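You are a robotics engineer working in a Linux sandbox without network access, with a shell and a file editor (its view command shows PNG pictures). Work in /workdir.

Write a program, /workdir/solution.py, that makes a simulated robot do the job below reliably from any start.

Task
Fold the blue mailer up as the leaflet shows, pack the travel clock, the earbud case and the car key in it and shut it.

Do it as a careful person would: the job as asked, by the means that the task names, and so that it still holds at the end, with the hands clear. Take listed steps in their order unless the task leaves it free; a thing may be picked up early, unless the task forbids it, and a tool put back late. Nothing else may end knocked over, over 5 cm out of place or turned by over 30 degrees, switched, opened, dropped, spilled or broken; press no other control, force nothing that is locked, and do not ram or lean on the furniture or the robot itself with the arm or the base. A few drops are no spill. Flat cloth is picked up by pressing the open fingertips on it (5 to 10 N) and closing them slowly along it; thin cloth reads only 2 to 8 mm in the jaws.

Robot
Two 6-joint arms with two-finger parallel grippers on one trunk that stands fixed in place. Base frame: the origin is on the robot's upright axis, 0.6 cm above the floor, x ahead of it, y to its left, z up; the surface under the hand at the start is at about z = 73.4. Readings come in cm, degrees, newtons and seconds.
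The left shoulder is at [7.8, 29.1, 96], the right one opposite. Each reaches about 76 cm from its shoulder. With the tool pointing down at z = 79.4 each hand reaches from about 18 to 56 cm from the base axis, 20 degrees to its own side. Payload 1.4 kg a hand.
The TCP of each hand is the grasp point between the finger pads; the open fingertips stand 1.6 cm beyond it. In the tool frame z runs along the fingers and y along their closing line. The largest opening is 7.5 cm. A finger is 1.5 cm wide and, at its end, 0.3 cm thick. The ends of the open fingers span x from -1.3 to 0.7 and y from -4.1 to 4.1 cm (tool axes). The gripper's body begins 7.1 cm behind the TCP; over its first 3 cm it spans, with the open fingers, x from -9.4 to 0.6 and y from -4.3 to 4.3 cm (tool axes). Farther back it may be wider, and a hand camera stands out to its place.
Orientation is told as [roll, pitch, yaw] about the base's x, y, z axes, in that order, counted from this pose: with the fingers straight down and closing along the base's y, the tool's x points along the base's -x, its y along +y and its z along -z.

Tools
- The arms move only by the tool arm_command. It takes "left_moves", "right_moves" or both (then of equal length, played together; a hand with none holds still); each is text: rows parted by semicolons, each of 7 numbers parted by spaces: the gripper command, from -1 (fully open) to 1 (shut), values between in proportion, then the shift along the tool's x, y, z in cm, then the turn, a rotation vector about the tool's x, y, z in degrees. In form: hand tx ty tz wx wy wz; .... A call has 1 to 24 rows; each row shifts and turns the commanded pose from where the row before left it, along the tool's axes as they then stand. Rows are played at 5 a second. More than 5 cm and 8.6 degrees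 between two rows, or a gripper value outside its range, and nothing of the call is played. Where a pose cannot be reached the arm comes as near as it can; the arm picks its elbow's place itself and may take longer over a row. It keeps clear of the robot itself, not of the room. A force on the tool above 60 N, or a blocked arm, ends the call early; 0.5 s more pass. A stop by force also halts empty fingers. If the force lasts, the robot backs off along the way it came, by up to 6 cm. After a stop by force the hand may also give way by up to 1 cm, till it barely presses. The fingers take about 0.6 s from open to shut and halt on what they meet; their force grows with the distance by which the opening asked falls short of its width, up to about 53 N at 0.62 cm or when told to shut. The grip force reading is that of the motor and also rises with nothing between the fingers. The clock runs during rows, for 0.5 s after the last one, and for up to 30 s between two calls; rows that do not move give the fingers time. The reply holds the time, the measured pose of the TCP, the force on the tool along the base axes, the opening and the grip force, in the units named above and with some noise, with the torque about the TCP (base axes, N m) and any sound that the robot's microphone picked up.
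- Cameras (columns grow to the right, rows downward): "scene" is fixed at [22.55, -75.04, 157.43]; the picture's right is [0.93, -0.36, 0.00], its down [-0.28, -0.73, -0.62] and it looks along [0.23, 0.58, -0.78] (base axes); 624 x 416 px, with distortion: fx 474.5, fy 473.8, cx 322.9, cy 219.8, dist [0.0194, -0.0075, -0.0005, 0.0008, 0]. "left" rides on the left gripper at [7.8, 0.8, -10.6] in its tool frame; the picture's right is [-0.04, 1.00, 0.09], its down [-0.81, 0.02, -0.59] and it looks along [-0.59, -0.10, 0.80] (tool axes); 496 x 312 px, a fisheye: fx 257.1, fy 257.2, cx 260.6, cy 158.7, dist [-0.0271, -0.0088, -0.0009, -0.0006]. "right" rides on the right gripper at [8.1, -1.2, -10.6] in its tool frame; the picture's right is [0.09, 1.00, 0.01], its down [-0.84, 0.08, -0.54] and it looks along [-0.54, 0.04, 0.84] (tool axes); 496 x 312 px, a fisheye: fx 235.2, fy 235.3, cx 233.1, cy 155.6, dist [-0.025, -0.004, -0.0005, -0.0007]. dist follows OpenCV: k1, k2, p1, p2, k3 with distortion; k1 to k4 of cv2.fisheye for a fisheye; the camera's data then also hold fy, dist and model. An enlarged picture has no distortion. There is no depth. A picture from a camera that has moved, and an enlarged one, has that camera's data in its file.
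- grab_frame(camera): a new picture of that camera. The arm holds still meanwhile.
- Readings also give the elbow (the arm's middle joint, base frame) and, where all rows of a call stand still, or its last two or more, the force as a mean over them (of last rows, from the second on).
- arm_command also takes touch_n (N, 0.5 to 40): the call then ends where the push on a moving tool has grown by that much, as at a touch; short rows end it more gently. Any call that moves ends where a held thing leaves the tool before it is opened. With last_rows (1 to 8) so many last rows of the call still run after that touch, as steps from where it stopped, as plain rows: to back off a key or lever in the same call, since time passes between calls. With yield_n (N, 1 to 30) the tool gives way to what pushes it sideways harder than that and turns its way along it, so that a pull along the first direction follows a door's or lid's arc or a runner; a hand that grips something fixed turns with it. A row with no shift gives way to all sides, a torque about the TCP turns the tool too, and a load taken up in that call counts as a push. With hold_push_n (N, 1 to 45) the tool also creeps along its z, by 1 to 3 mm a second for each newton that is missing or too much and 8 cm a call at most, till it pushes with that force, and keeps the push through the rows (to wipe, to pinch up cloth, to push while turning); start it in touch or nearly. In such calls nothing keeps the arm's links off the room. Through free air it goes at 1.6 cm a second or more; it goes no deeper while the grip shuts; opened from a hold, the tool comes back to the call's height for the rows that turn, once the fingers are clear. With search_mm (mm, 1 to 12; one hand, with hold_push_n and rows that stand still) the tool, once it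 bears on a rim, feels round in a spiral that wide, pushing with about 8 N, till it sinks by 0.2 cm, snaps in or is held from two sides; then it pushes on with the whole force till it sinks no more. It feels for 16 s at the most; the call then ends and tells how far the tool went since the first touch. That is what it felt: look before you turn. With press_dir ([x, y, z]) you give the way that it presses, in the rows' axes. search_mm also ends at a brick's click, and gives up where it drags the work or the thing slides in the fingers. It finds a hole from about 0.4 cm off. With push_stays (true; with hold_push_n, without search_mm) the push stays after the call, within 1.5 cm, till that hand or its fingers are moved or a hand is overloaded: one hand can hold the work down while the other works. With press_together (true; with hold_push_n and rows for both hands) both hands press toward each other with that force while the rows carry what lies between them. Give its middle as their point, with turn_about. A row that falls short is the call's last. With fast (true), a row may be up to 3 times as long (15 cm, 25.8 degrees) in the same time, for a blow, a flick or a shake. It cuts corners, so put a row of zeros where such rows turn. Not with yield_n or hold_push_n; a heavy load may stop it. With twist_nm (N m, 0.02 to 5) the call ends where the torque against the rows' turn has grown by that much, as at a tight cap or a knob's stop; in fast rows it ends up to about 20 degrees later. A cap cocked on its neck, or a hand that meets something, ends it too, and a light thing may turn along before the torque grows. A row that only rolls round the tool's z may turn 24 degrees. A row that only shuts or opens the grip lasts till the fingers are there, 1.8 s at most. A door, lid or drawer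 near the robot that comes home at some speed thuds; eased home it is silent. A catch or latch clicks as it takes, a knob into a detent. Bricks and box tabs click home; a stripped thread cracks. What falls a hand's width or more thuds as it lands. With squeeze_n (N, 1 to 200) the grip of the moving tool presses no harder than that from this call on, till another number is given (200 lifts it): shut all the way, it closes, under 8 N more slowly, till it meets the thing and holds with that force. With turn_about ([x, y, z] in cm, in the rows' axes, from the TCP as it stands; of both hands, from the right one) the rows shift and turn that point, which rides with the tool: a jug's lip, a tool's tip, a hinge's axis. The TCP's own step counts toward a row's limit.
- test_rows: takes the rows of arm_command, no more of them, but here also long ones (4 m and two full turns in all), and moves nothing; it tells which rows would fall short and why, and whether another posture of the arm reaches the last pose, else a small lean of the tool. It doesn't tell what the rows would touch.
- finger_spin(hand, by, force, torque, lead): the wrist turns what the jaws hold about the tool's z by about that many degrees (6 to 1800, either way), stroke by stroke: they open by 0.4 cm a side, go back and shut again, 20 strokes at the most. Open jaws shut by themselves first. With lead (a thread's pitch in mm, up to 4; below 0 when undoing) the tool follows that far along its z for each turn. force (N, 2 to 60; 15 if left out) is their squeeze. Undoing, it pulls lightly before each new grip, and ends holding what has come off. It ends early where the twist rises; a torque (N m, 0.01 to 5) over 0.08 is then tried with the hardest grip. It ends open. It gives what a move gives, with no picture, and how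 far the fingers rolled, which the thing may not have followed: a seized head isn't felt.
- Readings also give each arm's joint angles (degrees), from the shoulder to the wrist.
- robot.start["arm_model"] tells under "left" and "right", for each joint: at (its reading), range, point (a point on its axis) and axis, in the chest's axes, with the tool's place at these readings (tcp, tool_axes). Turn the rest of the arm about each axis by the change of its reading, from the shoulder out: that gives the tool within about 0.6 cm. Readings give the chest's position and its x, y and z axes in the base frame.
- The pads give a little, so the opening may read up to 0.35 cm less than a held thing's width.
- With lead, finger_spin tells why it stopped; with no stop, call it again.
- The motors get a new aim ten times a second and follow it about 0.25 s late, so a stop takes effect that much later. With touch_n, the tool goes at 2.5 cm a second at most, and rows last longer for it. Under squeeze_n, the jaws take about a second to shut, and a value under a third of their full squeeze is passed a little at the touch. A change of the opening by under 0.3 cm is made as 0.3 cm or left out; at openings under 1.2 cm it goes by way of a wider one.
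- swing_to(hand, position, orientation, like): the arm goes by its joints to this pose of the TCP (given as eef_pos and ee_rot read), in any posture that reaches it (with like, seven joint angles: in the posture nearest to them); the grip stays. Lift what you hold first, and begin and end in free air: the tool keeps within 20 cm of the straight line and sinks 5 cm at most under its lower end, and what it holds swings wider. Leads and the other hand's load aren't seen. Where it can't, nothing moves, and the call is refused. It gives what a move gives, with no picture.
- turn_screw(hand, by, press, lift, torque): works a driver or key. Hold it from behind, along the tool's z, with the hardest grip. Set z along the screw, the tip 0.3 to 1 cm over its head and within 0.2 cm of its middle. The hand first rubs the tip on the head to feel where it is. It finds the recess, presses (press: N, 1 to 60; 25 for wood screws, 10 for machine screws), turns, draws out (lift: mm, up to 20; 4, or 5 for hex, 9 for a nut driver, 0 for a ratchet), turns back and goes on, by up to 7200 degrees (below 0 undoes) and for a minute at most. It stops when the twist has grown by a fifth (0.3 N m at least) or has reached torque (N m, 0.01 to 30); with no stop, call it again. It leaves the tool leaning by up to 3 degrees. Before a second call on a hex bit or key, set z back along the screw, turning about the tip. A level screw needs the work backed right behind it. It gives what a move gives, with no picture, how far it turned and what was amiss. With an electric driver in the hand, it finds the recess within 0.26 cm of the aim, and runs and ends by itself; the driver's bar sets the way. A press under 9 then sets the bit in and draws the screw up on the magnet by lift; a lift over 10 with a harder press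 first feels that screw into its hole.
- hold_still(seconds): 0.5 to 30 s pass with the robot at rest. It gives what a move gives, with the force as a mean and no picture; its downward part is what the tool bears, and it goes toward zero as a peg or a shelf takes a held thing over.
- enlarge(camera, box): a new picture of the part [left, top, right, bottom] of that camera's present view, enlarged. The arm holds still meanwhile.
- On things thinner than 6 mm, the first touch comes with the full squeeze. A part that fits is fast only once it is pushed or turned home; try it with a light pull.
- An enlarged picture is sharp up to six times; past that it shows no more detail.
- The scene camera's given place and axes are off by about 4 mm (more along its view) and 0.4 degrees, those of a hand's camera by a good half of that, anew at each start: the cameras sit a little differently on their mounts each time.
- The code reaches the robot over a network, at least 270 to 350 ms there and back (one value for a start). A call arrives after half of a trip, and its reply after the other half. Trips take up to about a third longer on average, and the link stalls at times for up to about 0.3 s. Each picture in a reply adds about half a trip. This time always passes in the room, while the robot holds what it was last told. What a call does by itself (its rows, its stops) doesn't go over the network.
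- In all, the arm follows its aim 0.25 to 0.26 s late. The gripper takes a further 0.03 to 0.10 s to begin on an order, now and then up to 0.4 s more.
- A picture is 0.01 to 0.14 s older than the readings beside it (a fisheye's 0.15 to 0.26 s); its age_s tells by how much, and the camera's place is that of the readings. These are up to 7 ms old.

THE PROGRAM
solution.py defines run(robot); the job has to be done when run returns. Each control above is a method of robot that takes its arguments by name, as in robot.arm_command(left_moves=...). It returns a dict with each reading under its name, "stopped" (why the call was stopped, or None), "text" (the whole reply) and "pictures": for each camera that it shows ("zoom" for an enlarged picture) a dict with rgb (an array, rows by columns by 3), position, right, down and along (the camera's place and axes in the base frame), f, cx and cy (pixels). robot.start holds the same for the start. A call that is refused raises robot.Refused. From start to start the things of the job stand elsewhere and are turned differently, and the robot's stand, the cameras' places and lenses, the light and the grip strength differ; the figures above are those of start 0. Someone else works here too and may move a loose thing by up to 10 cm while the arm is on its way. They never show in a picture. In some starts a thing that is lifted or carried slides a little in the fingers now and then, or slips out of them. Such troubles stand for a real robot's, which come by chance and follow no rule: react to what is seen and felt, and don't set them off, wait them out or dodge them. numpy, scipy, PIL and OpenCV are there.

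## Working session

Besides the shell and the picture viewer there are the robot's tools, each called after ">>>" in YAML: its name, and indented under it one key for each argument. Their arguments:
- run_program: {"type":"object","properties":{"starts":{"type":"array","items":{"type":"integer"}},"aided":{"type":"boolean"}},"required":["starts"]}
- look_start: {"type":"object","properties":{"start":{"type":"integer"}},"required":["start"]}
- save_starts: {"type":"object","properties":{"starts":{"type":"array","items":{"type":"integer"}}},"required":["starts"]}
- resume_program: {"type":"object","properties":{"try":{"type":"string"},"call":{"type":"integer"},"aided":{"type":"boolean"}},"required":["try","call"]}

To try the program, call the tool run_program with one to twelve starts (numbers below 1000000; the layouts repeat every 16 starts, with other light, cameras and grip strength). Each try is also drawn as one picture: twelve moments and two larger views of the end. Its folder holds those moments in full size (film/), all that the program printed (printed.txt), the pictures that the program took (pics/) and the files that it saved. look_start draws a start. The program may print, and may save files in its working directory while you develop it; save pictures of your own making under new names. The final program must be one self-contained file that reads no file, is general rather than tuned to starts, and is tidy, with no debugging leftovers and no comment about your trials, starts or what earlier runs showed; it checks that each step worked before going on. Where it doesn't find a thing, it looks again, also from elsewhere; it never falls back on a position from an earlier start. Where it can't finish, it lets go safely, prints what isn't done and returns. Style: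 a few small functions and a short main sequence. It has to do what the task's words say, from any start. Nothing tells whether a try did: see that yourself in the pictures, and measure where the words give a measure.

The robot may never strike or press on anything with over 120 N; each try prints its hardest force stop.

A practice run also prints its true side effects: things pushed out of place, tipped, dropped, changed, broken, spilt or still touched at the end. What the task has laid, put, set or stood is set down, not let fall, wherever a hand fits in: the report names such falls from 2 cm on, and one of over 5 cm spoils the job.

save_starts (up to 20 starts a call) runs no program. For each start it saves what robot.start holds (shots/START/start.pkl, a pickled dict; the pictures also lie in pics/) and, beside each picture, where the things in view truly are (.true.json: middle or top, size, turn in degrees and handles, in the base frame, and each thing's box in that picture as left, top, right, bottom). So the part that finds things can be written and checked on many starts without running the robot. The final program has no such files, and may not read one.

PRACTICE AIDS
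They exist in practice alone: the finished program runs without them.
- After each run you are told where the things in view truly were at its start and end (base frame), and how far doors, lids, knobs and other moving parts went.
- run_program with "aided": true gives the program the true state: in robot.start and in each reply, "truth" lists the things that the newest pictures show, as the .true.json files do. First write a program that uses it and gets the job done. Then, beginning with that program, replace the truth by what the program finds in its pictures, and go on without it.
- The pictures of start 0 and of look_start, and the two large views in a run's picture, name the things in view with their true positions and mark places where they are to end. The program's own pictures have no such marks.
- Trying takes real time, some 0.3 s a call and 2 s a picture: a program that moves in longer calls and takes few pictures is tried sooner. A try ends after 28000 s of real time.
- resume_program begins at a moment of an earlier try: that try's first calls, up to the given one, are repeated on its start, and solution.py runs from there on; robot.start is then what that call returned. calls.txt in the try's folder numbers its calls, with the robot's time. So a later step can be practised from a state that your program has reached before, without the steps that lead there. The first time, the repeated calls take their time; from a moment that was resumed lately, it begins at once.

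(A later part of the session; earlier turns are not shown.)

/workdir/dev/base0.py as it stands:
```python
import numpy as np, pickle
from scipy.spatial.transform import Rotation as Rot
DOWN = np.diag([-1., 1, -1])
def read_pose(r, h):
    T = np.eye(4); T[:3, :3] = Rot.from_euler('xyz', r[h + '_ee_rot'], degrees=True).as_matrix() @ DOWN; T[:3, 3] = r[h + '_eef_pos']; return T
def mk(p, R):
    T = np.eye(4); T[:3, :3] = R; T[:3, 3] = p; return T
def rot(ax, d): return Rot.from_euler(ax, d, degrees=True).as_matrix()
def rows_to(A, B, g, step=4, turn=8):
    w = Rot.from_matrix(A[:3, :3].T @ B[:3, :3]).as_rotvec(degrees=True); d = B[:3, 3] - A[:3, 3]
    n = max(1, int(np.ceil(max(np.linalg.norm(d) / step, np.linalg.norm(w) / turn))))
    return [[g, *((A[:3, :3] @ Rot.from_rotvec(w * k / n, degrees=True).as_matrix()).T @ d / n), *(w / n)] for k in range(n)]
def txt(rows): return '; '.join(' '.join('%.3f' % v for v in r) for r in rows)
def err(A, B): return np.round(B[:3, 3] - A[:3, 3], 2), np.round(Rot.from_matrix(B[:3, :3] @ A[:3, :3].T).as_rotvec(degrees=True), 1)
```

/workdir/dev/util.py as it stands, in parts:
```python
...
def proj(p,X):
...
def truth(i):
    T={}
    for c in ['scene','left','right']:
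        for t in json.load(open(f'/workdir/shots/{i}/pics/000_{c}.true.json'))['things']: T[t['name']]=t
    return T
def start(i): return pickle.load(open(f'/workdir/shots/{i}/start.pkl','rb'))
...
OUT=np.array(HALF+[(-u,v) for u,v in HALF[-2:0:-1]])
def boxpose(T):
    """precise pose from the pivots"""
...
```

```bash
cd /workdir && ls runs/004_start8 runs/004_start8/pics | grep -v json | tail -22| tr '\n' ' '; cut -c1-200 runs/004_start8/printed.txt | head -60
```

```text
046_left.png 048_left.png 051_left.png 053_left.png 055_left.png 058_left.png 060_left.png 062_left.png 065_left.png 067_left.png 070_left.png 073_left.png 075_left.png 078_left.png 081_zoom.png 082_left.png 086_zoom.png 087_left.png 091_zoom.png 092_left.png 095_zoom.png 096_left.png left 0.9 [31.9 31.1 99.5] err [-0.01  0.01  0.01] [0. 0. 0.] [0.2, -0.4, 0.1] [-1.9, 6.4, 0.0, 94.4, 78.8, 90.2, -2.3] None []
clock: 0.9
left_eef_pos: [31.89, 31.1, 99.47]
left_ee_rot: [0.2, -0.3, -0.4]
left_ft_force: [0.2, -0.4, 0.1]
left_mean force: [0.01, -0.15, 0.03]
left_torque: [0.0, 0.01, -0.01]
left_finger_gap: 7.49
left_grip_force: 0.0
left_joint angles: [-1.9, 6.4, 0.0, 94.4, 78.8, 90.2, -2.3]
left_elbow: [11.0, 30.19, 122.21]
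right_eef_pos: [30.2, -38.97, 97.12]
right_ee_rot: [-0.5, 0.1, -0.3]
right_ft_force: [0.6, 0.0, -0.5]
right_mean force: [0.0, -0.15, 0.02]
right_torque: [0.04, -0.02, 0.01]
right_finger_gap: 7.49
right_grip_force: 0.0
right_joint angles: [-17.2, 6.0, 0.0, 100.3, 73.7, 90.5, -16.9]
right_elbow: [10.6, -31.4, 122.31]
left joints allow a turn about the tool's z of: [120.0, -120.0]
chest position: [0.0, -0.01, 95.99]
chest axes: [[1.0, 0.0, 0.0], [0.0, 1.0, 0.0], [0.0, 0.0, 1.0]]
left 1.9 [31.9 31.1 99.5] err [-0.01  0.01  0.01] [0. 0. 0.] [0.4, -0.2, 0.6] [-1.9, 6.4, 0.0, 94.4, 78.8, 90.2, -2.3] None []
left 3.0 [31.9 31.1 99.5] err [-0.01  0.01  0.01] [0. 0. 0.] [0.3, -0.9, -0.1] [-1.9, 6.4, 0.0, 94.4, 78.8, 90.2, -2.3] None []
right 4.4 [ 25. -45. 100.] err [-0.3  -0.14 -0.13] [-0.4  0.1 -0.3] [-0.1, 0.4, -1.5] [-33.0, 0.9, 0.0, 99.5, 79.5, 90.4, -32.8] None []
left 7.0 [43.3  3.6 80.7] err [-0.04 -0.16 -0.03] [ 0.3 -0.1 -0.2] [-2.5, 0.6, 0.1] [19.1, 50.3, 0.0, 86.2, 34.0, 52.1, 52.0] None []
left 9.7 [42.6 16.4 88.7] err [ 2.17 -8.82 -5.84] [-15.9  13.8  81.7] [-4.2, 1.6, 0.6] [20.6, 69.3, 0.0, 36.9, 82.7, 63.3, -2.3] None []
left 13.4 [48.6 -3.1 91.7] err [14.2  15.31 -8.06] [-10.8  16.6  82. ] [-1.8, 0.5, -0.5] [7.3, 59.4, 0.0, 60.5, 30.6, 67.2, 79.0] None []
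left 15.9 [35.2  7.8 80.5] err [15.79 -9.56 -2.1 ] [-12.1  14.   82.9] [0.9, 2.6, 6.2] [31.2, 46.5, 0.0, 99.8, -1.7, 91.1, 109.6] None []
left 18.4 [42.8  6.7 96. ] err [10.79 -1.3  -9.86] [-27.2   1.9  83.4] [-2.4, 0.8, -0.4] [17.5, 71.2, 0.0, 24.4, 82.6, 73.0, 91.0] None []
left 21.1 [44.5  6.9 82.2] err [ 8.35 -3.24 -6.83] [-19.9   9.2  86.6] [-1.1, 3.1, 31.8] [23.2, 79.0, 0.0, 29.8, 64.1, 82.3, 54.9] None []
left 23.5 [39.7 20.9 94.9] err [ -1.71 -17.47 -12.17] [-23.    4.8  83.6] [1.4, -1.4, -1.1] [37.1, 19.7, 0.0, 124.9, 3.3, 97.5, 67.3] None []
left 26.2 [42.3  5.5 86.3] err [10.88 -2.95 -7.87] [-26.8   2.9  77.3] [-0.8, 0.6, 0.1] [27.5, 80.8, 0.0, 17.2, 80.2, 96.1, 97.5] None []
left 29.9 [30.  19.3 92.6] err [  5.41 -23.79  -8.9 ] [-26.2   3.1  78.1] [1.2, -0.5, -0.6] [48.3, 22.1, 0.0, 128.5, -19.9, 96.0, 38.1] None []
left 32.3 [36.1  0.2 87.2] err [14.5  -3.98 -4.43] [-40.    3.9  75.3] [-0.5, 0.1, 1.4] [36.7, 75.8, 0.0, 17.7, 69.0, 95.2, 26.6] None []
left 35.8 [37.7  1.6 81.5] err [13.53 -5.64 -3.84] [-36.    2.8  74.2] [-5.7, 11.5, 26.5] [35.5, 51.8, 0.0, 85.0, 15.1, 99.1, 108.3] None []
left 37.4 [32.8 22.4 85.8] err [ 17.68 -26.97  -7.39] [-1.  -9.6 56.8] [-4.9, 11.0, 21.8] [37.4, 47.3, 0.0, 100.7, -6.8, 101.8, 116.7] None []
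left 38.9 [38.6 22.7 88. ] err [ 12.07 -27.17  -9.56] [-14.2 -17.8  45.8] [1.4, 3.4, 5.6] [36.4, 47.7, 0.0, 97.8, -1.4, 99.1, 118.0] None []
left 40.9 [50.8  8.9 92.1] err [ 10.41 -13.8   -7.58] [-16.4 -11.8  51.8] [-1.9, 0.8, 0.8] [30.5, 77.2, 0.0, 18.1, 53.9, 97.8, 91.1] None []
left 42.4 [38.  16.6 91.4] err [ 21.27 -22.05  -7.71] [-45.3  -6.2  44.9] [0.6, 0.8, -0.8] [32.9, 76.8, 0.0, 19.1, 57.3, 101.9, 92.5] None []
left 43.9 [50.3 23.1 80.2] err [  9.4  -28.23   2.67] [-21.  -42.3  28.8] [-1.5, 1.5, 0.0] [31.8, 77.0, 0.0, 20.6, 55.4, 99.4, 92.5] None []
left 47.7 [31.6 23.2 94.2] err [  5.83 -36.63 -12.2 ] [-20.9 -41.6  29.3] [-1.5, 3.0, 0.3] [65.6, 61.8, 0.0, 55.6, 44.2, 136.7, 28.2] None []
left 51.6 [47.2 21.9 84.3] err [  7.6  -29.19   0.31] [-20.5 -42.1  28.9] [-0.1, 0.4, -0.1] [41.3, 47.9, 0.0, 94.1, -18.4, 119.0, 86.8] None []
left 56.1 [29.  16.5 89.8] err [ 12.16 -37.58  -8.75] [-21.3 -41.9  29.5] [-0.8, 1.3, 1.2] [63.6, 59.6, 0.0, 93.1, -47.4, 112.8, -34.3] None []
left 58.4 [46.2 10.4 94.9] err [  4.02 -25.97   1.48] [-20.4 -42.1  28.9] [0.0, 0.8, -1.4] [49.2, 39.0, 0.0, 84.7, -14.4, 95.8, -27.4] None []
left 61.0 [36.3  8.  95.5] err [  8.74 -30.15  -1.99] [-23.8 -40.5  23.1] [-0.4, 2.2, 1.0] [64.7, 74.2, 0.0, 19.2, 33.7, 141.1, -0.1] None []
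left 62.4 [49.3  2.3 82. ] err [ -2.42 -24.22  11.61] [ 16.5 -62.8   2.8] [0.7, 0.4, -1.3] [62.4, 74.9, 0.0, 17.3, 33.0, 137.6, 1.3] None []
left 64.3 [47.4 11.7 84.6] err [ -5.39 -25.08  10.05] [ 16.4 -62.5   3. ] [1.6, -2.4, -0.2] [61.2, 47.3, 0.0, 57.7, 39.1, 137.0, 28.9] None []
left 66.2 [51.   6.3 88.8] err [ -9.22 -21.49   6.65] [-14.3 -57.4  48.4] [-0.5, 1.1, 0.4] [63.1, 67.1, 0.0, 17.7, 64.8, 138.1, 18.5] None []
left 69.5 [37.8 21.5 80.7] err [  1.02 -34.73  -0.96] [ -4.5 -53.4  24. ] [0.9, -1.3, -1.0] [67.1, 68.5, 0.0, 53.4, 57.9, 154.7, 117.3] None []
left 71.2 [28.2  6.2 81.3] err [ 10.34 -23.09  -1.99] [-10.4 -47.7  40.2] [-0.8, 1.5, 0.8] [69.1, 86.3, 0.0, 19.2, 74.7, 156.6, 115.5] None []
left 74.0 [50.7 -0.4 93.8] err [-7.27 -9.01 10.34] [-10.5 -48.6  40.3] [1.3, -1.8, -0.5] [58.9, 20.5, 0.0, 103.6, -23.7, 135.7, 5.6] None []
left 76.7 [39.7 23.3 92.4] err [ -8.57 -24.08  -1.58] [ -0.1 -53.8  27.1] [-0.7, -0.1, 2.0] [71.1, 14.4, 0.0, 145.2, -41.9, 157.4, 63.9] None []
left 79.9 [49.2 10.3 85.5] err [ -6.34 -16.43   9.97] [-28.5 -57.9  40.1] [-0.6, 1.5, 0.0] [59.6, 68.2, 0.0, 18.0, 86.4, 153.3, 45.3] None []
left 83.3 [49.1 18.7 90.7] err [-13.5  -17.97   1.59] [-26.  -57.6  38.4] [0.9, -1.8, -0.3] [52.3, 10.4, 0.0, 113.3, 29.7, 123.6, 92.3] None []
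dict_keys(['stopped', 'text', 'taken', 'pictures']) taken
left 86.4 [ 32.  -5. 105.] err [ -6.85 -19.53  -2.61] [-20.8 -54.2  41.5] [0.0, 1.2, 0.4] [81.8, 30.9, 0.0, 107.1, -49.9, 142.7, 51.3] None []
left 87.4 [ 32.  -5. 105.] err [ -6.85 -19.53  -2.61] [-20.8 -54.2  41.5] [-0.7, 2.3, 0.6] [81.8, 30.9, 0.0, 107.1, -49.9, 142.7, 51.3] None []
left 89.7 [ 32.  -5. 105.] err [ -6.87 -19.67  -2.53] [-20.9 -54.2  41.6] [-0.4, 0.5, 0.8] [81.8, 31.1, 0.0, 106.7, -49.8, 142.7, 51.3] None []
```

```bash
cd /workdir && cat >> dev/base0.py <<'E'
LO = np.array([-148, -88, 2, -88, 2, -118.]); HI = np.array([173, 118, 175, 88, 178, 118.])
MIR = np.diag([1., -1, 1, 1])
def ik(h, T):
    if h == 'right': T = MIR @ T @ MIR
    x, z = T[:3, 0], T[:3, 2]
    w = T[:3, 3] - 16.66 * z - 4.34 * x - [6, 30, 96]
    a = np.arctan2(w[1], w[0]); out = np.array([np.cos(a), np.sin(a), 0]); side = np.array([-out[1], out[0], 0])
    pitch = np.arctan2(z @ out, z[2]) % (2 * np.pi)
    link = out * np.sin(pitch) + [0, 0, np.cos(pitch)]; ax5 = np.cross(link, side)
    r, up = w @ out - 2 - 7.39 * np.sin(pitch), w[2] - 7.39 * np.cos(pitch)
    d = np.hypot(r, up); c = (d * d - 26.4 ** 2 - 25.22 ** 2) / (2 * 26.4 * 25.22)
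    bend = np.arccos(np.clip(c, -1, 1)) - max(c - 1, 0)
    q2 = np.arctan2(r, up) - np.arctan2(25.22 * np.sin(bend), 26.4 + 25.22 * np.cos(bend)); q3 = bend + np.arctan2(6, 24.5)
    q5 = np.pi / 2 + np.arcsin(np.clip(z @ side, -1, 1))
    q6 = np.arctan2(np.cross(-ax5, x) @ -z, -ax5 @ x)
    return np.degrees([-a, q2, q3, pitch - q2 - q3, q5, q6])
def margin(h, T):
    q = ik(h, T); return min((q - LO - [0, 0, 20, 0, 0, 0]).min(), (HI - q).min())
def interp(A, B, s):
    w = Rot.from_matrix(A[:3, :3].T @ B[:3, :3]).as_rotvec()
    return mk(A[:3, 3] + s * (B[:3, 3] - A[:3, 3]), A[:3, :3] @ Rot.from_rotvec(w * s).as_matrix())
E
cat > /tmp/t.py <<'E'
import sys; sys.path.insert(0,'dev')
from util import *
from base0 import *
for i in (0,5):
    S=start(i)
    for h in ('left','right'): print(np.round(ik(h,read_pose(S,h)),1),S[h+'_joint angles'])
E
python3 /tmp/t.py
cat dev/base0.py > solution.py; cat >> solution.py <<'E'
def run(robot):
    r = robot.start; log = []
    cmd = {h: read_pose(r, h) for h in ('left', 'right')}
    def go(h, T, g=-1, **k):
        r = robot.arm_command(**{h + '_moves': txt(rows_to(cmd[h], T, g) + [[g, 0, 0, 0, 0, 0, 0]] * 2)}, **k); cmd[h] = T
        print(h[0], np.round(T[:3, 3]), *err(T, read_pose(r, h)), np.round(np.delete(r[h + '_joint angles'], 2) - ik(h, T), 1), r['stopped'] or '')
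        return r
    rng = np.random.default_rng(0)
    for h, o in (('left', 'right'), ('right', 'left')):
        s = 1 if h == 'left' else -1
        go(o, mk([28, -42 * s, 100], DOWN))
        for k in range(30):
            while True:
                p = np.array([40, 8, 88]) + rng.uniform(-1, 1, 3) * [12, 14, 8]
                R = rot('xy', rng.uniform(-1, 1, 2) * [35, 30] + [-15 * s, -10]) @ rot('z', s * rng.uniform(-130, 60)) @ DOWN
                T = mk(p, R)
                if len(rows_to(cmd[h], T, 0)) < 22 and min(margin(h, interp(cmd[h], T, t)) for t in np.linspace(.1, 1, 10)) > 4: break
            r = go(h, T)
            r['pictures'] = robot.grab_frame(camera=h)['pictures']; r['cmd'] = T; r['h'] = h
            log.append(r)
        robot.swing_to(hand=h, position=[28, 30 * s, 100], orientation=[0, 0, 0]); cmd[h] = mk([28, 30 * s, 100], DOWN)
    pickle.dump(log, open('cal.pkl', 'wb')); log = []
    c = robot.start['pictures']['scene']
    go('right', mk([28, -50, 95], DOWN))
    for g, yaw in ((-1, 0), (1, 0), (1, -90), (-1, -90)):
        T = mk([32, 0, 105], rot('x', -48) @ rot('z', yaw) @ DOWN)
        go('left', T, g); r = go('left', T, g)
        d = T[:3, 3] - 6 * T[:3, 2] - 2 * T[:3, 0] - c['position']; x = c['cx'] + c['f'] * (d @ c['right']) / (d @ c['along']); y = c['cy'] + c['f'] * (d @ c['down']) / (d @ c['along'])
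        r['pictures'] = {**robot.enlarge(camera='scene', box=[x - 75, y - 50, x + 75, y + 50])['pictures'], **robot.grab_frame(camera='left')['pictures']}
        log.append(r)
    pickle.dump(log, open('grip.pkl', 'wb'))
E
```

```text
[28.3 10.9 88.1 80.9 90.3 28. ] [28.3, 11.1, 0.0, 87.9, 80.9, 90.3, 28.0]
[23.4 24.2 82.5 73.  89.7 23.1] [23.4, 24.4, 0.0, 82.3, 73.1, 89.7, 23.1]
[ 12.2   7.8 100.7  71.2  89.9  11.9] [12.1, 7.9, 0.0, 100.6, 71.2, 89.8, 11.8]
[-18.    6.2 102.9  71.   90.5 -17.7] [-18.0, 6.3, 0.0, 102.8, 70.9, 90.5, -17.6]
```

>>> run_program:
  starts: [8]
  aided: true

```text
start 8: the program ran to its end; ended at 248 s after 141 calls; force stops 0; side effects: none; picture: runs/005_start8/film.png
truly, at the start (base frame, cm): blue mailer middle [40.1, 9.6, 73.5], turned -112.0 degrees; travel clock middle [52.6, 41.3, 74.2], turned -87.0 degrees; blue mailer inside top [40.5, 9.4, 73.7], turned -112.0 degrees; earbud case middle [25.8, 42.6, 74.5], turned -94.0 degrees; car key middle [44.0, -30.2, 74.2], turned -148.0 degrees; blue mailer left front ear middle [36.5, 24.2, 73.5], turned to -0.0 degrees (shut 90.0, open 0.0); blue mailer left wall top middle [46.4, 24.8, 73.5], turned to 0.0 degrees (shut 90.0, open 0.0); blue mailer left inner wall middle [47.7, 28.0, 73.5], turned to 0.0 degrees (shut 90.0, open 0.0); blue mailer left outer wall middle [45.1, 21.6, 73.5], turned to -0.0 degrees (shut 90.0, open 0.0); blue mailer front wall middle [31.8, 13.0, 73.5], turned to 0.0 degrees (shut 90.0, open 0.0); blue mailer left back ear middle [53.0, 17.4, 73.5], turned to 0.0 degrees (shut 90.0, open 0.0); blue mailer right inner wall middle [32.6, -8.9, 73.5], turned to 0.0 degrees (shut 90.0, open 0.0); blue mailer right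 front ear middle [27.3, 1.7, 73.5], turned to -0.0 degrees (shut 90.0, open 0.0); blue mailer back wall middle [48.5, 6.1, 73.5], turned to -0.0 degrees (shut 90.0, open 0.0); blue mailer right wall top middle [33.9, -5.7, 73.5], turned to 0.0 degrees (shut 90.0, open 0.0); blue mailer right outer wall middle [35.2, -2.5, 73.5], turned to -0.0 degrees (shut 90.0, open 0.0)
truly, at the end (base frame, cm): blue mailer middle [40.1, 9.6, 73.5], turned -112.0 degrees; travel clock middle [52.6, 41.3, 74.2], turned -87.0 degrees; blue mailer inside top [40.5, 9.4, 73.7], turned -112.0 degrees; earbud case middle [25.8, 42.6, 74.5], turned -94.0 degrees; car key middle [44.0, -30.2, 74.2], turned -148.0 degrees; blue mailer right outer wall middle [35.2, -2.5, 73.5], turned to -0.0 degrees (shut 90.0, open 0.0); blue mailer right front ear middle [27.3, 1.7, 73.5], turned to -0.0 degrees (shut 90.0, open 0.0); blue mailer right wall top middle [33.9, -5.7, 73.5], turned to 0.0 degrees (shut 90.0, open 0.0); blue mailer right inner wall middle [32.6, -8.9, 73.5], turned to 0.0 degrees (shut 90.0, open 0.0); blue mailer front wall middle [31.8, 13.0, 73.5], turned to 0.0 degrees (shut 90.0, open 0.0); blue mailer right back ear middle [43.8, -5.0, 73.5], turned to 0.0 degrees (shut 90.0, open 0.0); blue mailer back wall middle [48.5, 6.1, 73.5], turned to -0.0 degrees (shut 90.0, open 0.0); blue mailer right lid wing middle [52.6, -7.5, 73.5], turned to 0.0 degrees (shut 90.0, open 0.0); blue mailer left front ear middle [36.5, 24.2, 73.5], turned to -0.0 degrees (shut 90.0, open 0.0); blue mailer left outer wall middle [45.1, 21.6, 73.5], turned to -0.0 degrees (shut 90.0, open 0.0); blue mailer lid middle [56.7, 2.7, 73.5], turned to -0.0 degrees (shut 90.0, open 0.0)
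truly, parts that move: blue mailer left front ear turns from 90 (shut) to 0 (open) degrees: -0 at the start, -0 to -0 on the way, -0 at the end; blue mailer left wall top turns from 90 (shut) to 0 (open) degrees: 0 at the start, 0 to 0 on the way, 0 at the end; blue mailer left inner wall turns from 90 (shut) to 0 (open) degrees: 0 at the start, 0 to 0 on the way, 0 at the end; blue mailer left outer wall turns from 90 (shut) to 0 (open) degrees: -0 at the start, -0 to -0 on the way, -0 at the end; blue mailer front wall turns from 90 (shut) to 0 (open) degrees: 0 at the start, 0 to 0 on the way, 0 at the end; blue mailer left back ear turns from 90 (shut) to 0 (open) degrees: 0 at the start, 0 to 0 on the way, 0 at the end; blue mailer right inner wall turns from 90 (shut) to 0 (open) degrees: 0 at the start, 0 to 0 on the way, 0 at the end; blue mailer right front ear turns from 90 (shut) to 0 (open) degrees: -0 at the start, -0 to -0 on the way, -0 at the end
  3. 91.] [ 0.1  -0.1  -0.11] [ 0.2 -0.  -0.3] [-0.1  0.1  0.2 -0.4  0.1  0.3] 
r [48. 10. 88.] [-0.13  0.16  0.09] [ 0.4  0.1 -0. ] [ 0.2  0.2 -0.6  0.3 -0.2  0.4] 
r [34. 15. 90.] [-0.04 -0.02 -0.16] [-0.2 -0.2  0.2] [ 0.1  0.2  0.2 -0.2  0.  -0.3] 
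r [46. -4. 87.] [0.07 0.08 0.18] [-0.  -0.5  0.1] [-0.  -0.1 -0.1 -0.2  0.2 -0.2] 
r [30. -6. 85.] [0.14 0.03 0.05] [-0.1  0.3 -0.4] [-0.   0.1 -0.4  0.4  0.2  0.3] 
r [32. 10. 95.] [-0.14 -0.02  0.12] [ 0.1  0.1 -0.1] [ 0.1 -0.5  0.6 -0.4 -0.1  0.2] 
r [44. 15. 82.] [-0.16 -0.    0.23] [ 0.1  0.4 -0.3] [-0.  -0.1 -0.3  0.4 -0.2  0.4] 
r [50.  5. 83.] [-0.02  0.04  0.2 ] [ 0.2 -0.5 -0.2] [ 0.1 -1.1  1.7 -1.4  0.2  0.4] 
r [33. 12. 93.] [-0.16  0.26  0.15] [ 0.5 -0.1  0.3] [ 0.3  0.  -0.3 -0.2 -0.1  0.1] 
r [30. 16. 93.] [-0.06 -0.08  0.1 ] [ 0.1 -0.4  0.4] [ 0.1 -1.1  2.  -1.2  0.2 -0.4] 
r [41.  5. 90.] [-0.45 -0.2  -0.13] [-0.2 -0.1 -0.3] [ 0.4 -0.8  1.5 -0.6  0.4  0.6] 
r [41. 11. 90.] [-0.1   0.04 -0.08] [-0.1 -0.4  0.4] [ 0.1 -0.5  1.2 -0.9  0.3 -0.3] 
r [38. 18. 81.] [-0.08 -0.06  0.04] [ 0.2 -0.  -0.2] [ 0.  -0.7  1.4 -1.  -0.   0.3] 
r [28.  8. 83.] [-0.16 -0.01  0.04] [0.2 0.2 0.4] [-0.   0.2 -0.   0.2 -0.5 -0.4] 
r [42.  8. 93.] [-0.13 -0.13  0.16] [ 0.3 -0.  -0. ] [-0.1 -0.6  0.8 -0.4 -0.2  0.1] 
r [31. -6. 87.] [ 0.11 -0.02 -0.09] [ 0.  -0.3 -0.1] [ 0.1  0.1  0.1 -0.5  0.1  0.2] 
r [32. -0. 87.] [-0.07  0.22  0.09] [ 0.6 -0.1  0.5] [-0.  -0.   0.1 -0.6 -0.6 -0.3] 
r [35. 14. 89.] [-0.13  0.11  0.04] [ 0.6 -0.3 -0.2] [ 0.3 -0.4  0.9 -1.2  0.2  0.4] 
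r [44. 10. 90.] [-0.05  0.11 -0.11] [-0.3  0.2  0. ] [ 0.3  0.3 -0.5  0.5  0.2  0.1] 
r [31. -4. 89.] [-0.04  0.32 -0.26] [ 0.5 -0.2 -0.2] [ 0.3  0.2  0.2 -0.9 -0.2  0.5] 
r [ 28. -50.  95.] [-0.1  -0.12  0.24] [-0.3  0.5 -0.3] [ 0.   0.4 -0.9  0.8  0.5  0.3] 
l [ 32.   0. 105.] [-0.31  0.08  0.13] [ 0.5 -0.2 -0.1] [ 0.3 -0.4 -0.1  0.8  0.6 -0.2] 
l [ 32.   0. 105.] [-0.31  0.08  0.13] [ 0.5 -0.2 -0.1] [ 0.3 -0.4 -0.1  0.8  0.6 -0.2] 
l [ 32.   0. 105.] [-0.22  0.01  0.2 ] [ 0.2 -0.3 -0.2] [ 0.2 -0.3 -0.1  0.4  0.3 -0.2] 
l [ 32.   0. 105.] [-0.22  0.01  0.2 ] [ 0.2 -0.3 -0.2] [ 0.2 -0.3 -0.1  0.4  0.3 -0.2] 
l [ 32.   0. 105.] [-0.08 -0.03 -0.05] [-0.1  0.5  0.2] [ 0.1  0.1 -0.1 -0.  -0.1  0.6] 
l [ 32.   0. 105.] [-0.08 -0.03 -0.06] [-0.1  0.5  0.2] [ 0.1  0.2 -0.1 -0.  -0.1  0.6] 
l [ 32.   0. 105.] [-0.05 -0.   -0.03] [0.2 0.1 0.1] [ 0.2  0.2 -0.2  0.2  0.2  0.3] 
l [ 32.   0. 105.] [-0.05 -0.   -0.03] [0.2 0.1 0.1] [ 0.2  0.2 -0.2  0.2  0.2  0.3]
```

```bash
cd /workdir && cat > dev/fitflat.py <<'E'
from util import *
from scipy.optimize import least_squares
from scipy.ndimage import map_coordinates
pts=[];nrm=[]
for a,b in zip(OUT,np.roll(OUT,-1,0)):
    L=np.linalg.norm(b-a)
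    if L<.8: continue
    for t in (np.arange(int(L/.3))+.5)/int(L/.3): pts.append(a+t*(b-a)); nrm.append([(b-a)[1]/L,-(b-a)[0]/L])
pts=np.c_[pts,np.full(len(pts),.15)];nrm=np.c_[nrm,np.zeros(len(pts))]
def moved(p,x,about):
    R=Rot.from_rotvec(x[:3]).as_matrix();q=dict(p)
    for k in('right','down','along'):q[k]=R@p[k]
    q['position']=about+R@(p['position']-about)+x[3:];return q
def fit(p,M,about,x=None,ws=(30,25,20,12,8,5,3,3)):
    X=pts@M[:3,:3].T+M[:3,3];N=nrm@M[:3,:3].T
    f=cv2.GaussianBlur(p['rgb'].astype(np.float32),(0,0),.7);b=(f[...,2]-f[...,0])/(f[...,2]+f[...,0]+20);b2=(f[...,2]-f[...,0])
    x=np.zeros(6) if x is None else x
    for w in ws:
        q=moved(p,x,about);a=proj(q,X);t=proj(q,X+.1*np.cross([0,0,1],N))-a;n=np.c_[t[:,1],-t[:,0]];n/=np.linalg.norm(n,axis=1)[:,None]
        n*=np.sign(np.sum(n*(proj(q,X+.1*N)-a),1))[:,None]
        s=np.arange(-w-2,w+2.1,.25);g=a[:,None]+s[None,:,None]*n[:,None]
        v=map_coordinates(b,[g[...,1],g[...,0]],order=1,cval=0)
        d=v[:,6:-10]-v[:,10:-6];d=np.where((v[:,:-16]>.12)&(v[:,16:]<-.08),d,0);k=d.argmax(1);ok=d.max(1)>.05
        tg=a+s[8:-8][k][:,None]*n
        r=least_squares(lambda x:np.r_[np.sum((proj(moved(p,x,about),X[ok])-tg[ok])*n[ok],1),x[3:]*.3,x[:3]*3],x,loss='soft_l1',f_scale=w/6);x=r.x
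    return x,ok.sum(),np.sqrt(np.mean(r.fun**2)),(X[ok],tg[ok],n[ok]),np.sqrt(np.diag(np.linalg.inv(r.jac.T@r.jac)))
E
cat > /tmp/t.py <<'E'
import sys; sys.path.insert(0,'dev')
from fitflat import *
from base0 import *
L=pickle.load(open('runs/005_start8/cal.pkl','rb'));M=boxpose(truth(8));out=[]
np.set_printoptions(suppress=True,linewidth=200,formatter={'float':lambda v:'%5.1f'%v})
for r in L:
    h=r['h'];T=read_pose(r,h);p=r['pictures'][h]
    x,n,rms,m,sd=fit(p,M,T[:3,3])
    out.append((h,T,np.delete(r[h+'_joint angles'],2),x,n,rms,m,sd,{k:v for k,v in p.items() if k!='rgb'}))
    if sd[3:].max()<.15 and len(out)%3: print(h[0],n,'%.2f'%rms,out[-1][2].astype(int),'tool rot',np.degrees(T[:3,:3].T@x[:3]),'tool sh',10*T[:3,:3].T@x[3:],'base sh',10*x[3:])
pickle.dump(out,open('/tmp/calfit.pkl','wb'))
G=pickle.load(open('runs/005_start8/grip.pkl','rb'))
ims=[np.clip(255*(g['pictures']['zoom']['rgb']/255.)**.6,0,255).astype(np.uint8) for g in G]
Image.fromarray(np.vstack([np.hstack(ims[:2]),np.hstack(ims[2:])])).save('pics/a.png')
E
python3 /tmp/t.py
```

```text
l 157 0.24 [18 52 90 24 42 70] tool rot [ -2.6   0.7  -3.4] tool sh [-11.4   0.9  -2.8] base sh [  7.0   7.7  -5.5]
l 243 0.27 [ 22  32 116  12  51  21] tool rot [ -1.6   2.6  -3.0] tool sh [ -6.1  10.6  -3.5] base sh [  7.3   9.7  -3.9]
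l 346 0.28 [ 13  13  96  58  67 -54] tool rot [  2.5   2.0  -2.1] tool sh [  4.5   2.9  -0.6] base sh [  1.2   5.0  -1.5]
l 269 0.26 [ 43  40  76  51 116  31] tool rot [ -2.3   2.9   1.5] tool sh [ -2.8  15.1   6.8] base sh [  6.9  15.3  -0.7]
l 238 0.43 [ 60  37  87  47 115 -60] tool rot [  3.0   2.7   1.7] tool sh [ 12.5   0.5   9.4] base sh [  9.7  11.4  -4.5]
l 292 0.41 [ 43  32 102  22  98  37] tool rot [ -3.1   3.0   0.5] tool sh [ -2.8  17.3   5.5] base sh [  6.4  16.0  -6.2]
l 283 0.40 [  0  20 109  47  69  58] tool rot [ -2.8   2.0  -2.0] tool sh [ -5.6   1.5  -0.8] base sh [  1.7   5.5  -1.1]
l 269 0.34 [20 52 42 71 78 40] tool rot [ -2.8   3.2  -1.1] tool sh [  1.1  11.8   2.3] base sh [ -4.1   9.8  -5.8]
l 351 0.30 [ 33   0 115  59 102 -51] tool rot [  2.7   2.3   0.1] tool sh [  7.7   4.5   3.1] base sh [  4.2   8.3  -1.2]
l 242 0.40 [ 4 32 96 36 79 51] tool rot [ -3.1   2.7  -1.3] tool sh [ -4.6   4.2   2.5] base sh [  1.0   5.6  -3.6]
l 213 0.40 [17 63 41 76 67  7] tool rot [ -0.7   3.6  -1.8] tool sh [  4.1   5.6   0.5] base sh [ -3.3   5.7  -2.3]
l 165 0.32 [ 18  21 120  26 101  45] tool rot [ -2.9   3.0   0.1] tool sh [ -5.4   8.1   2.4] base sh [  1.3   9.9  -0.8]
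l 257 0.36 [ -2   7 117  31  60  30] tool rot [ -1.7   2.8  -2.6] tool sh [ -4.1   4.9   3.9] base sh [  3.3   3.7  -5.6]
l 370 0.35 [ 20   0 127  22  90 -12] tool rot [  0.4   3.8  -0.5] tool sh [  5.1   6.8   4.5] base sh [  1.9   7.6  -5.5]
l 276 0.37 [10 22 95 42 47 24] tool rot [ -1.4   2.4  -3.0] tool sh [ -5.7   6.6  -0.0] base sh [  5.2   5.4  -4.5]
l 273 0.26 [ 57  25 121  13 118  -2] tool rot [ -0.5   3.7   1.6] tool sh [  8.6  15.6   9.3] base sh [ 11.6  16.2  -3.1]
r 320 0.45 [35 46 55 63 85 54] tool rot [ -3.5  -0.6   0.2] tool sh [  3.8   1.1  -5.9] base sh [ -4.2   1.0   5.6]
r 231 0.38 [ 47  29 119  -4  73 107] tool rot [ -1.9   1.8  -0.9] tool sh [  8.2  -2.7  -9.9] base sh [ -8.7  -1.5   9.8]
r 268 0.43 [ 60  56  48  78 109 -66] tool rot [  1.1  -2.7   1.9] tool sh [-10.7   2.3   3.5] base sh [ -7.0   6.0  -6.9]
r 360 0.33 [ 43  56  49  75 108  -3] tool rot [ -1.9  -2.7   1.7] tool sh [  0.1   7.4   2.1] base sh [ -4.9   4.1  -4.3]
r 222 0.36 [33 72 36 48 68 63] tool rot [ -2.4   0.4  -0.7] tool sh [  5.4   2.3  -1.4] base sh [ -4.1   3.2   3.1]
r 291 0.30 [ 39  40  88  20  79 -29] tool rot [ -0.1  -3.2  -0.1] tool sh [ -3.5   1.2  -4.6] base sh [ -1.5   1.1   5.6]
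r 274 0.33 [ 44  44  84   9 100  39] tool rot [ -2.1  -1.3   0.6] tool sh [ -0.4   4.0  -7.4] base sh [ -4.7   1.3   6.9]
r 236 0.39 [ 30  27 100  23  97  75] tool rot [ -3.3   0.6   0.6] tool sh [  1.6   0.1 -10.3] base sh [ -5.8  -0.1   8.6]
r 369 0.34 [43 48 50 71 56 31] tool rot [ -2.7  -1.6  -1.1] tool sh [  4.3   3.7  -2.4] base sh [ -4.1   0.5   4.7]
r 178 0.31 [46 67 40 45 83 31] tool rot [ -2.5  -1.1  -0.1] tool sh [  1.1   0.8  -4.5] base sh [ -2.3  -1.3   3.8]
r 337 0.40 [ 45  56  40  73  89 101] tool rot [ -2.0   1.7   0.6] tool sh [  7.1  -1.6  -4.1] base sh [ -5.7   4.6   4.0]
r 161 0.29 [ 46  67  44  42  52 -18] tool rot [ -0.8  -2.7  -1.4] tool sh [  0.8   1.3  -4.1] base sh [ -0.6  -3.1   3.0]
r 416 0.34 [ 35  11 121  24  65 -28] tool rot [ -0.0  -3.5  -0.8] tool sh [ -4.7   5.1  -5.6] base sh [ -3.5   2.1   7.9]
```

View /workdir/pics/a.png

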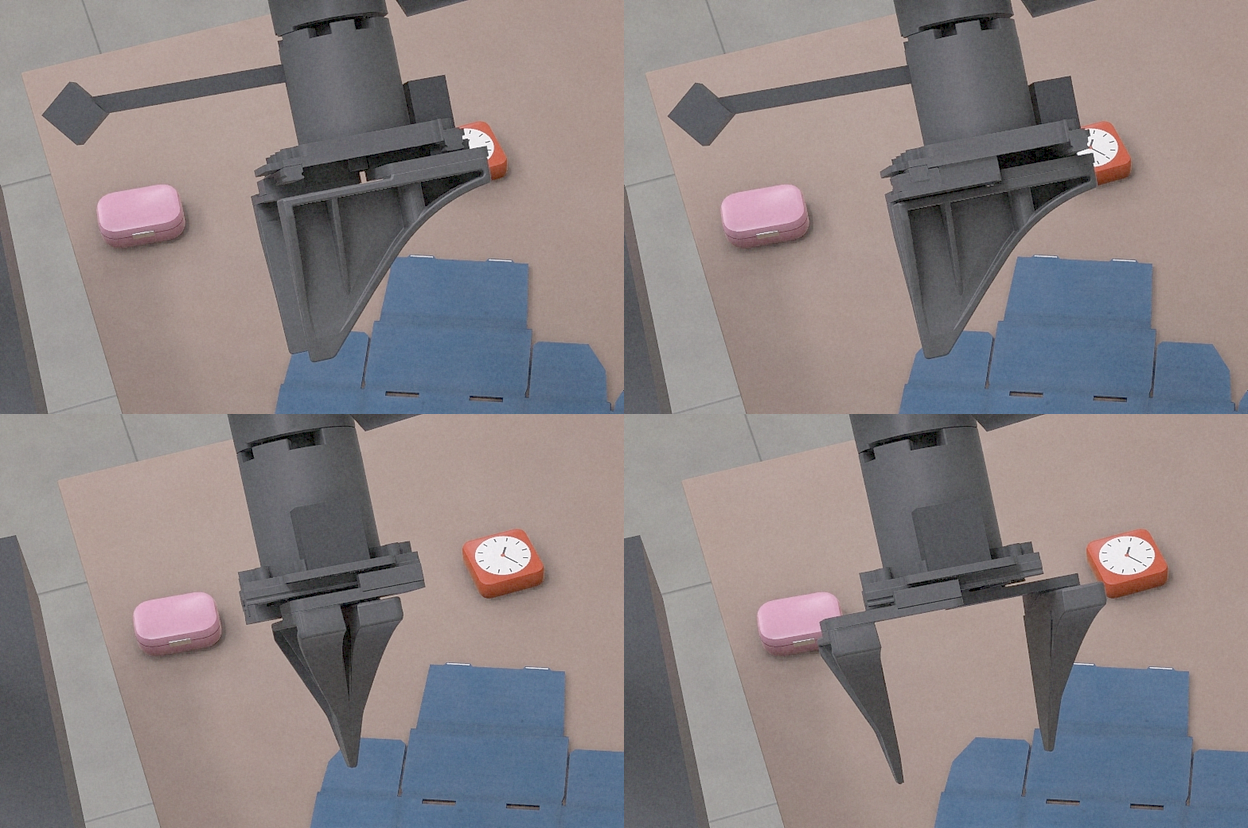

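```bash
cd /workdir && cat > /tmp/t.py <<'E'
import sys; sys.path.insert(0,'dev')
from fitflat import *
from base0 import *
np.set_printoptions(suppress=True,linewidth=200,precision=2)
D=pickle.load(open('/tmp/calfit.pkl','rb'));S=start(8)
m=S['arm_model']['left'];P=np.array(m['point']);A=np.array(m['axis']);ax=np.array(m['tool_axes'])
print('links',np.linalg.norm(P[3]-P[1]),np.linalg.norm(P[4]-P[3]),np.linalg.norm(np.cross(P[5]-P[4],A[5])),ax@(m['tcp']-P[5]),ax@(m['tcp']-P[6]),np.degrees(np.arccos((P[4]-P[3])@(P[3]-P[1])/np.linalg.norm(P[3]-P[1])/np.linalg.norm(P[4]-P[3])))-m['at'][3],np.degrees(np.arccos((P[3]-P[1])[2]/26.4))-m['at'][1],np.hypot(*(P[1]-P[0])[:2]))
def fk(h,q):
    m=S['arm_model'][h];T=np.eye(4);fr=[]
    for j,qq in zip((0,1,3,4,5,6),q):
        a=np.array(m['axis'][j]);p=np.array(m['point'][j])+[0,0,96];fr.append((T[:3,:3]@a,T[:3,:3]@p+T[:3,3]))
        R=Rot.from_rotvec(a*np.radians(qq-m['at'][j])).as_matrix();T=T@mk(p-R@p,R)
    return T@mk(np.array(m['tcp'])+[0,0,96],np.array(m['tool_axes']).T),fr
for h in('left','right'):
    E=[d for d in D if d[0]==h];prev=np.delete(S[h+'_joint angles'],2);dirs=[]
    for d in E: dirs.append(np.sign(d[2]-prev));prev=d[2]
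    F=[fk(h,d[2]) for d in E]
    print('fk vs read',np.abs([F[i][0][:3,3]-d[1][:3,3] for i,d in enumerate(E)]).max(0))
    G=[]
    for T,fr in F:
        ms=[(1.4,(fr[1][1]+fr[2][1])/2,1),(1.0,(fr[2][1]+fr[3][1])/2,2),(.45,fr[4][1],3),(.4,fr[5][1],4),(.6,T[:3,3]-10*T[:3,2]-4.3*T[:3,0],5)]
        G.append(np.array([sum(mm*np.cross(c-fr[j][1],[0,0,-.0981])@fr[j][0] for mm,c,l in ms if l>=j) for j in range(6)]))
    for name in('off','off+sag','off+sag+dir','off+sag+sign','off+sag+gain','off+sag+base','off+sag+sign+gain+base+dir'):
        def res(x,ret=0):
            out=[];o2=[]
            for i,d in enumerate(E):
                if d[7][3:].max()>.2 or d[5]>.5: continue
                dq=x[:6]+('sag' in name)*x[12:18]*G[i]+('dir' in name)*x[18:24]*dirs[i]+('sign' in name)*x[24:30]*np.tanh(G[i]/.05)+('gain' in name)*x[30:36]*(d[2]-[30,30,90,45,90,0])/100
                C=fk(h,d[2]+dq)[0]@np.linalg.inv(F[i][0])@d[1]@mk(x[6:9],Rot.from_rotvec(x[9:12],degrees=True).as_matrix())
                if 'base' in name: C=mk(x[36:39]+[30,0,80],Rot.from_rotvec(x[39:42],degrees=True).as_matrix())@mk([-30,0,-80],np.eye(3))@C
                xx=np.r_[Rot.from_matrix(C[:3,:3]@d[1][:3,:3].T).as_rotvec(),C[:3,3]-d[1][:3,3]]
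                X,tg,n=d[6];out.append(np.sum((proj(moved(d[8],xx,d[1][:3,3]),X[::3])-tg[::3])*n[::3],1));o2.append((xx-d[3])*[57,57,57,10,10,10])
            return np.array(o2) if ret else np.r_[np.concatenate(out),x*.3]
        r=least_squares(res,np.zeros(42),loss='soft_l1',f_scale=.7,max_nfev=12)
        print(h,name,'px %.2f'%np.sqrt(np.mean(r.fun**2)),'deg/mm',res(r.x,1).std(0))
        if name in('off','off+sag') or len(name)>20: print(r.x.reshape(-1,6)[np.abs(r.x.reshape(-1,6)).max(1)>1e-6])
E
python3 /tmp/t.py
```

```text
links 26.396675927093547 25.21754349654225 7.402425441457011 [ 8.34 -0.16 16.63] [ 4.39 -0.   13.11] -13.777099150387983 0.07569131077239089 2.0008997975910736
fk vs read [0.06 0.05 0.05]
left off px 2.30 deg/mm [0.4  0.36 0.22 1.78 3.54 1.61]
[[-1.15  1.17 -2.88  5.04  0.    1.22]
 [-0.25  0.34  0.72 -0.19  0.54  1.63]]
left off+sag px 1.96 deg/mm [0.5  0.34 0.2  1.22 3.5  2.02]
[[-0.98  3.17 -3.48  4.79  0.31  3.61]
 [-0.16  0.46  0.36 -0.04  0.15  3.88]
 [-0.   -0.08 -0.12  1.25 -1.89  1.86]]
left off+sag+dir px 1.85 deg/mm [0.48 0.34 0.26 1.03 3.23 1.98]
left off+sag+sign px 1.77 deg/mm [0.5  0.36 0.25 1.17 3.21 2.05]
left off+sag+gain px 1.54 deg/mm [0.52 0.39 0.52 1.4  2.96 1.73]
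left off+sag+base px 1.01 deg/mm [0.17 0.19 0.15 1.5  1.23 1.11]
left off+sag+sign+gain+base+dir px 0.88 deg/mm [0.18 0.15 0.16 1.52 0.96 0.89]
[[-0.48  1.24 -0.06  1.8  -0.29  0.29]
 [-0.24  0.22  0.33 -0.37 -0.09 -0.19]
 [ 0.   -0.11 -0.06  1.16  0.5   0.04]
 [-0.1   0.04  0.08  0.06 -0.05 -0.12]
 [-0.    1.24 -0.06  2.04 -0.1   0.83]
 [ 0.53  1.11 -0.74  0.38 -0.75  0.04]
 [ 1.62 -0.03  0.73 -0.49 -1.47 -0.36]]
fk vs read [0.07 0.08 0.06]
right off px 2.22 deg/mm [0.6  0.64 0.47 2.89 2.4  3.28]
[[-0.27  0.35 -0.32 -1.52 -2.26  2.22]
 [ 0.32 -0.53 -0.53 -0.47 -1.2  -2.59]]
right off+sag px 1.43 deg/mm [0.31 0.33 0.3  1.87 1.97 1.5 ]
[[-0.43 -3.99  3.52 -3.09 -2.4   1.31]
 [ 0.05 -0.24 -0.15  0.05 -0.54 -1.46]
 [ 0.    0.21 -0.13 -0.06  0.88  2.05]]
right off+sag+dir px 1.37 deg/mm [0.29 0.36 0.4  1.82 2.06 1.66]
right off+sag+sign px 1.44 deg/mm [0.36 0.34 0.3  2.16 2.16 1.54]
right off+sag+gain px 1.36 deg/mm [0.31 0.34 0.39 1.93 1.91 1.51]
right off+sag+base px 1.00 deg/mm [0.19 0.2  0.23 0.85 1.9  1.03]
right off+sag+sign+gain+base+dir px 0.88 deg/mm [0.18 0.19 0.22 0.93 1.68 1.19]
[[-0.36 -0.36 -0.3  -2.27 -2.92 -0.01]
 [-0.07 -0.13 -0.11  0.04 -0.24  0.  ]
 [-0.    0.1   0.12 -0.31  0.34  0.01]
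 [-0.05  0.03  0.02 -0.01 -0.05  0.06]
 [-0.   -0.36 -0.3   0.21  0.01  0.13]
 [-0.35  0.45  0.61 -0.27 -0.27 -0.15]
 [-0.69 -0.52  0.09 -0.24 -1.32 -0.51]]
```

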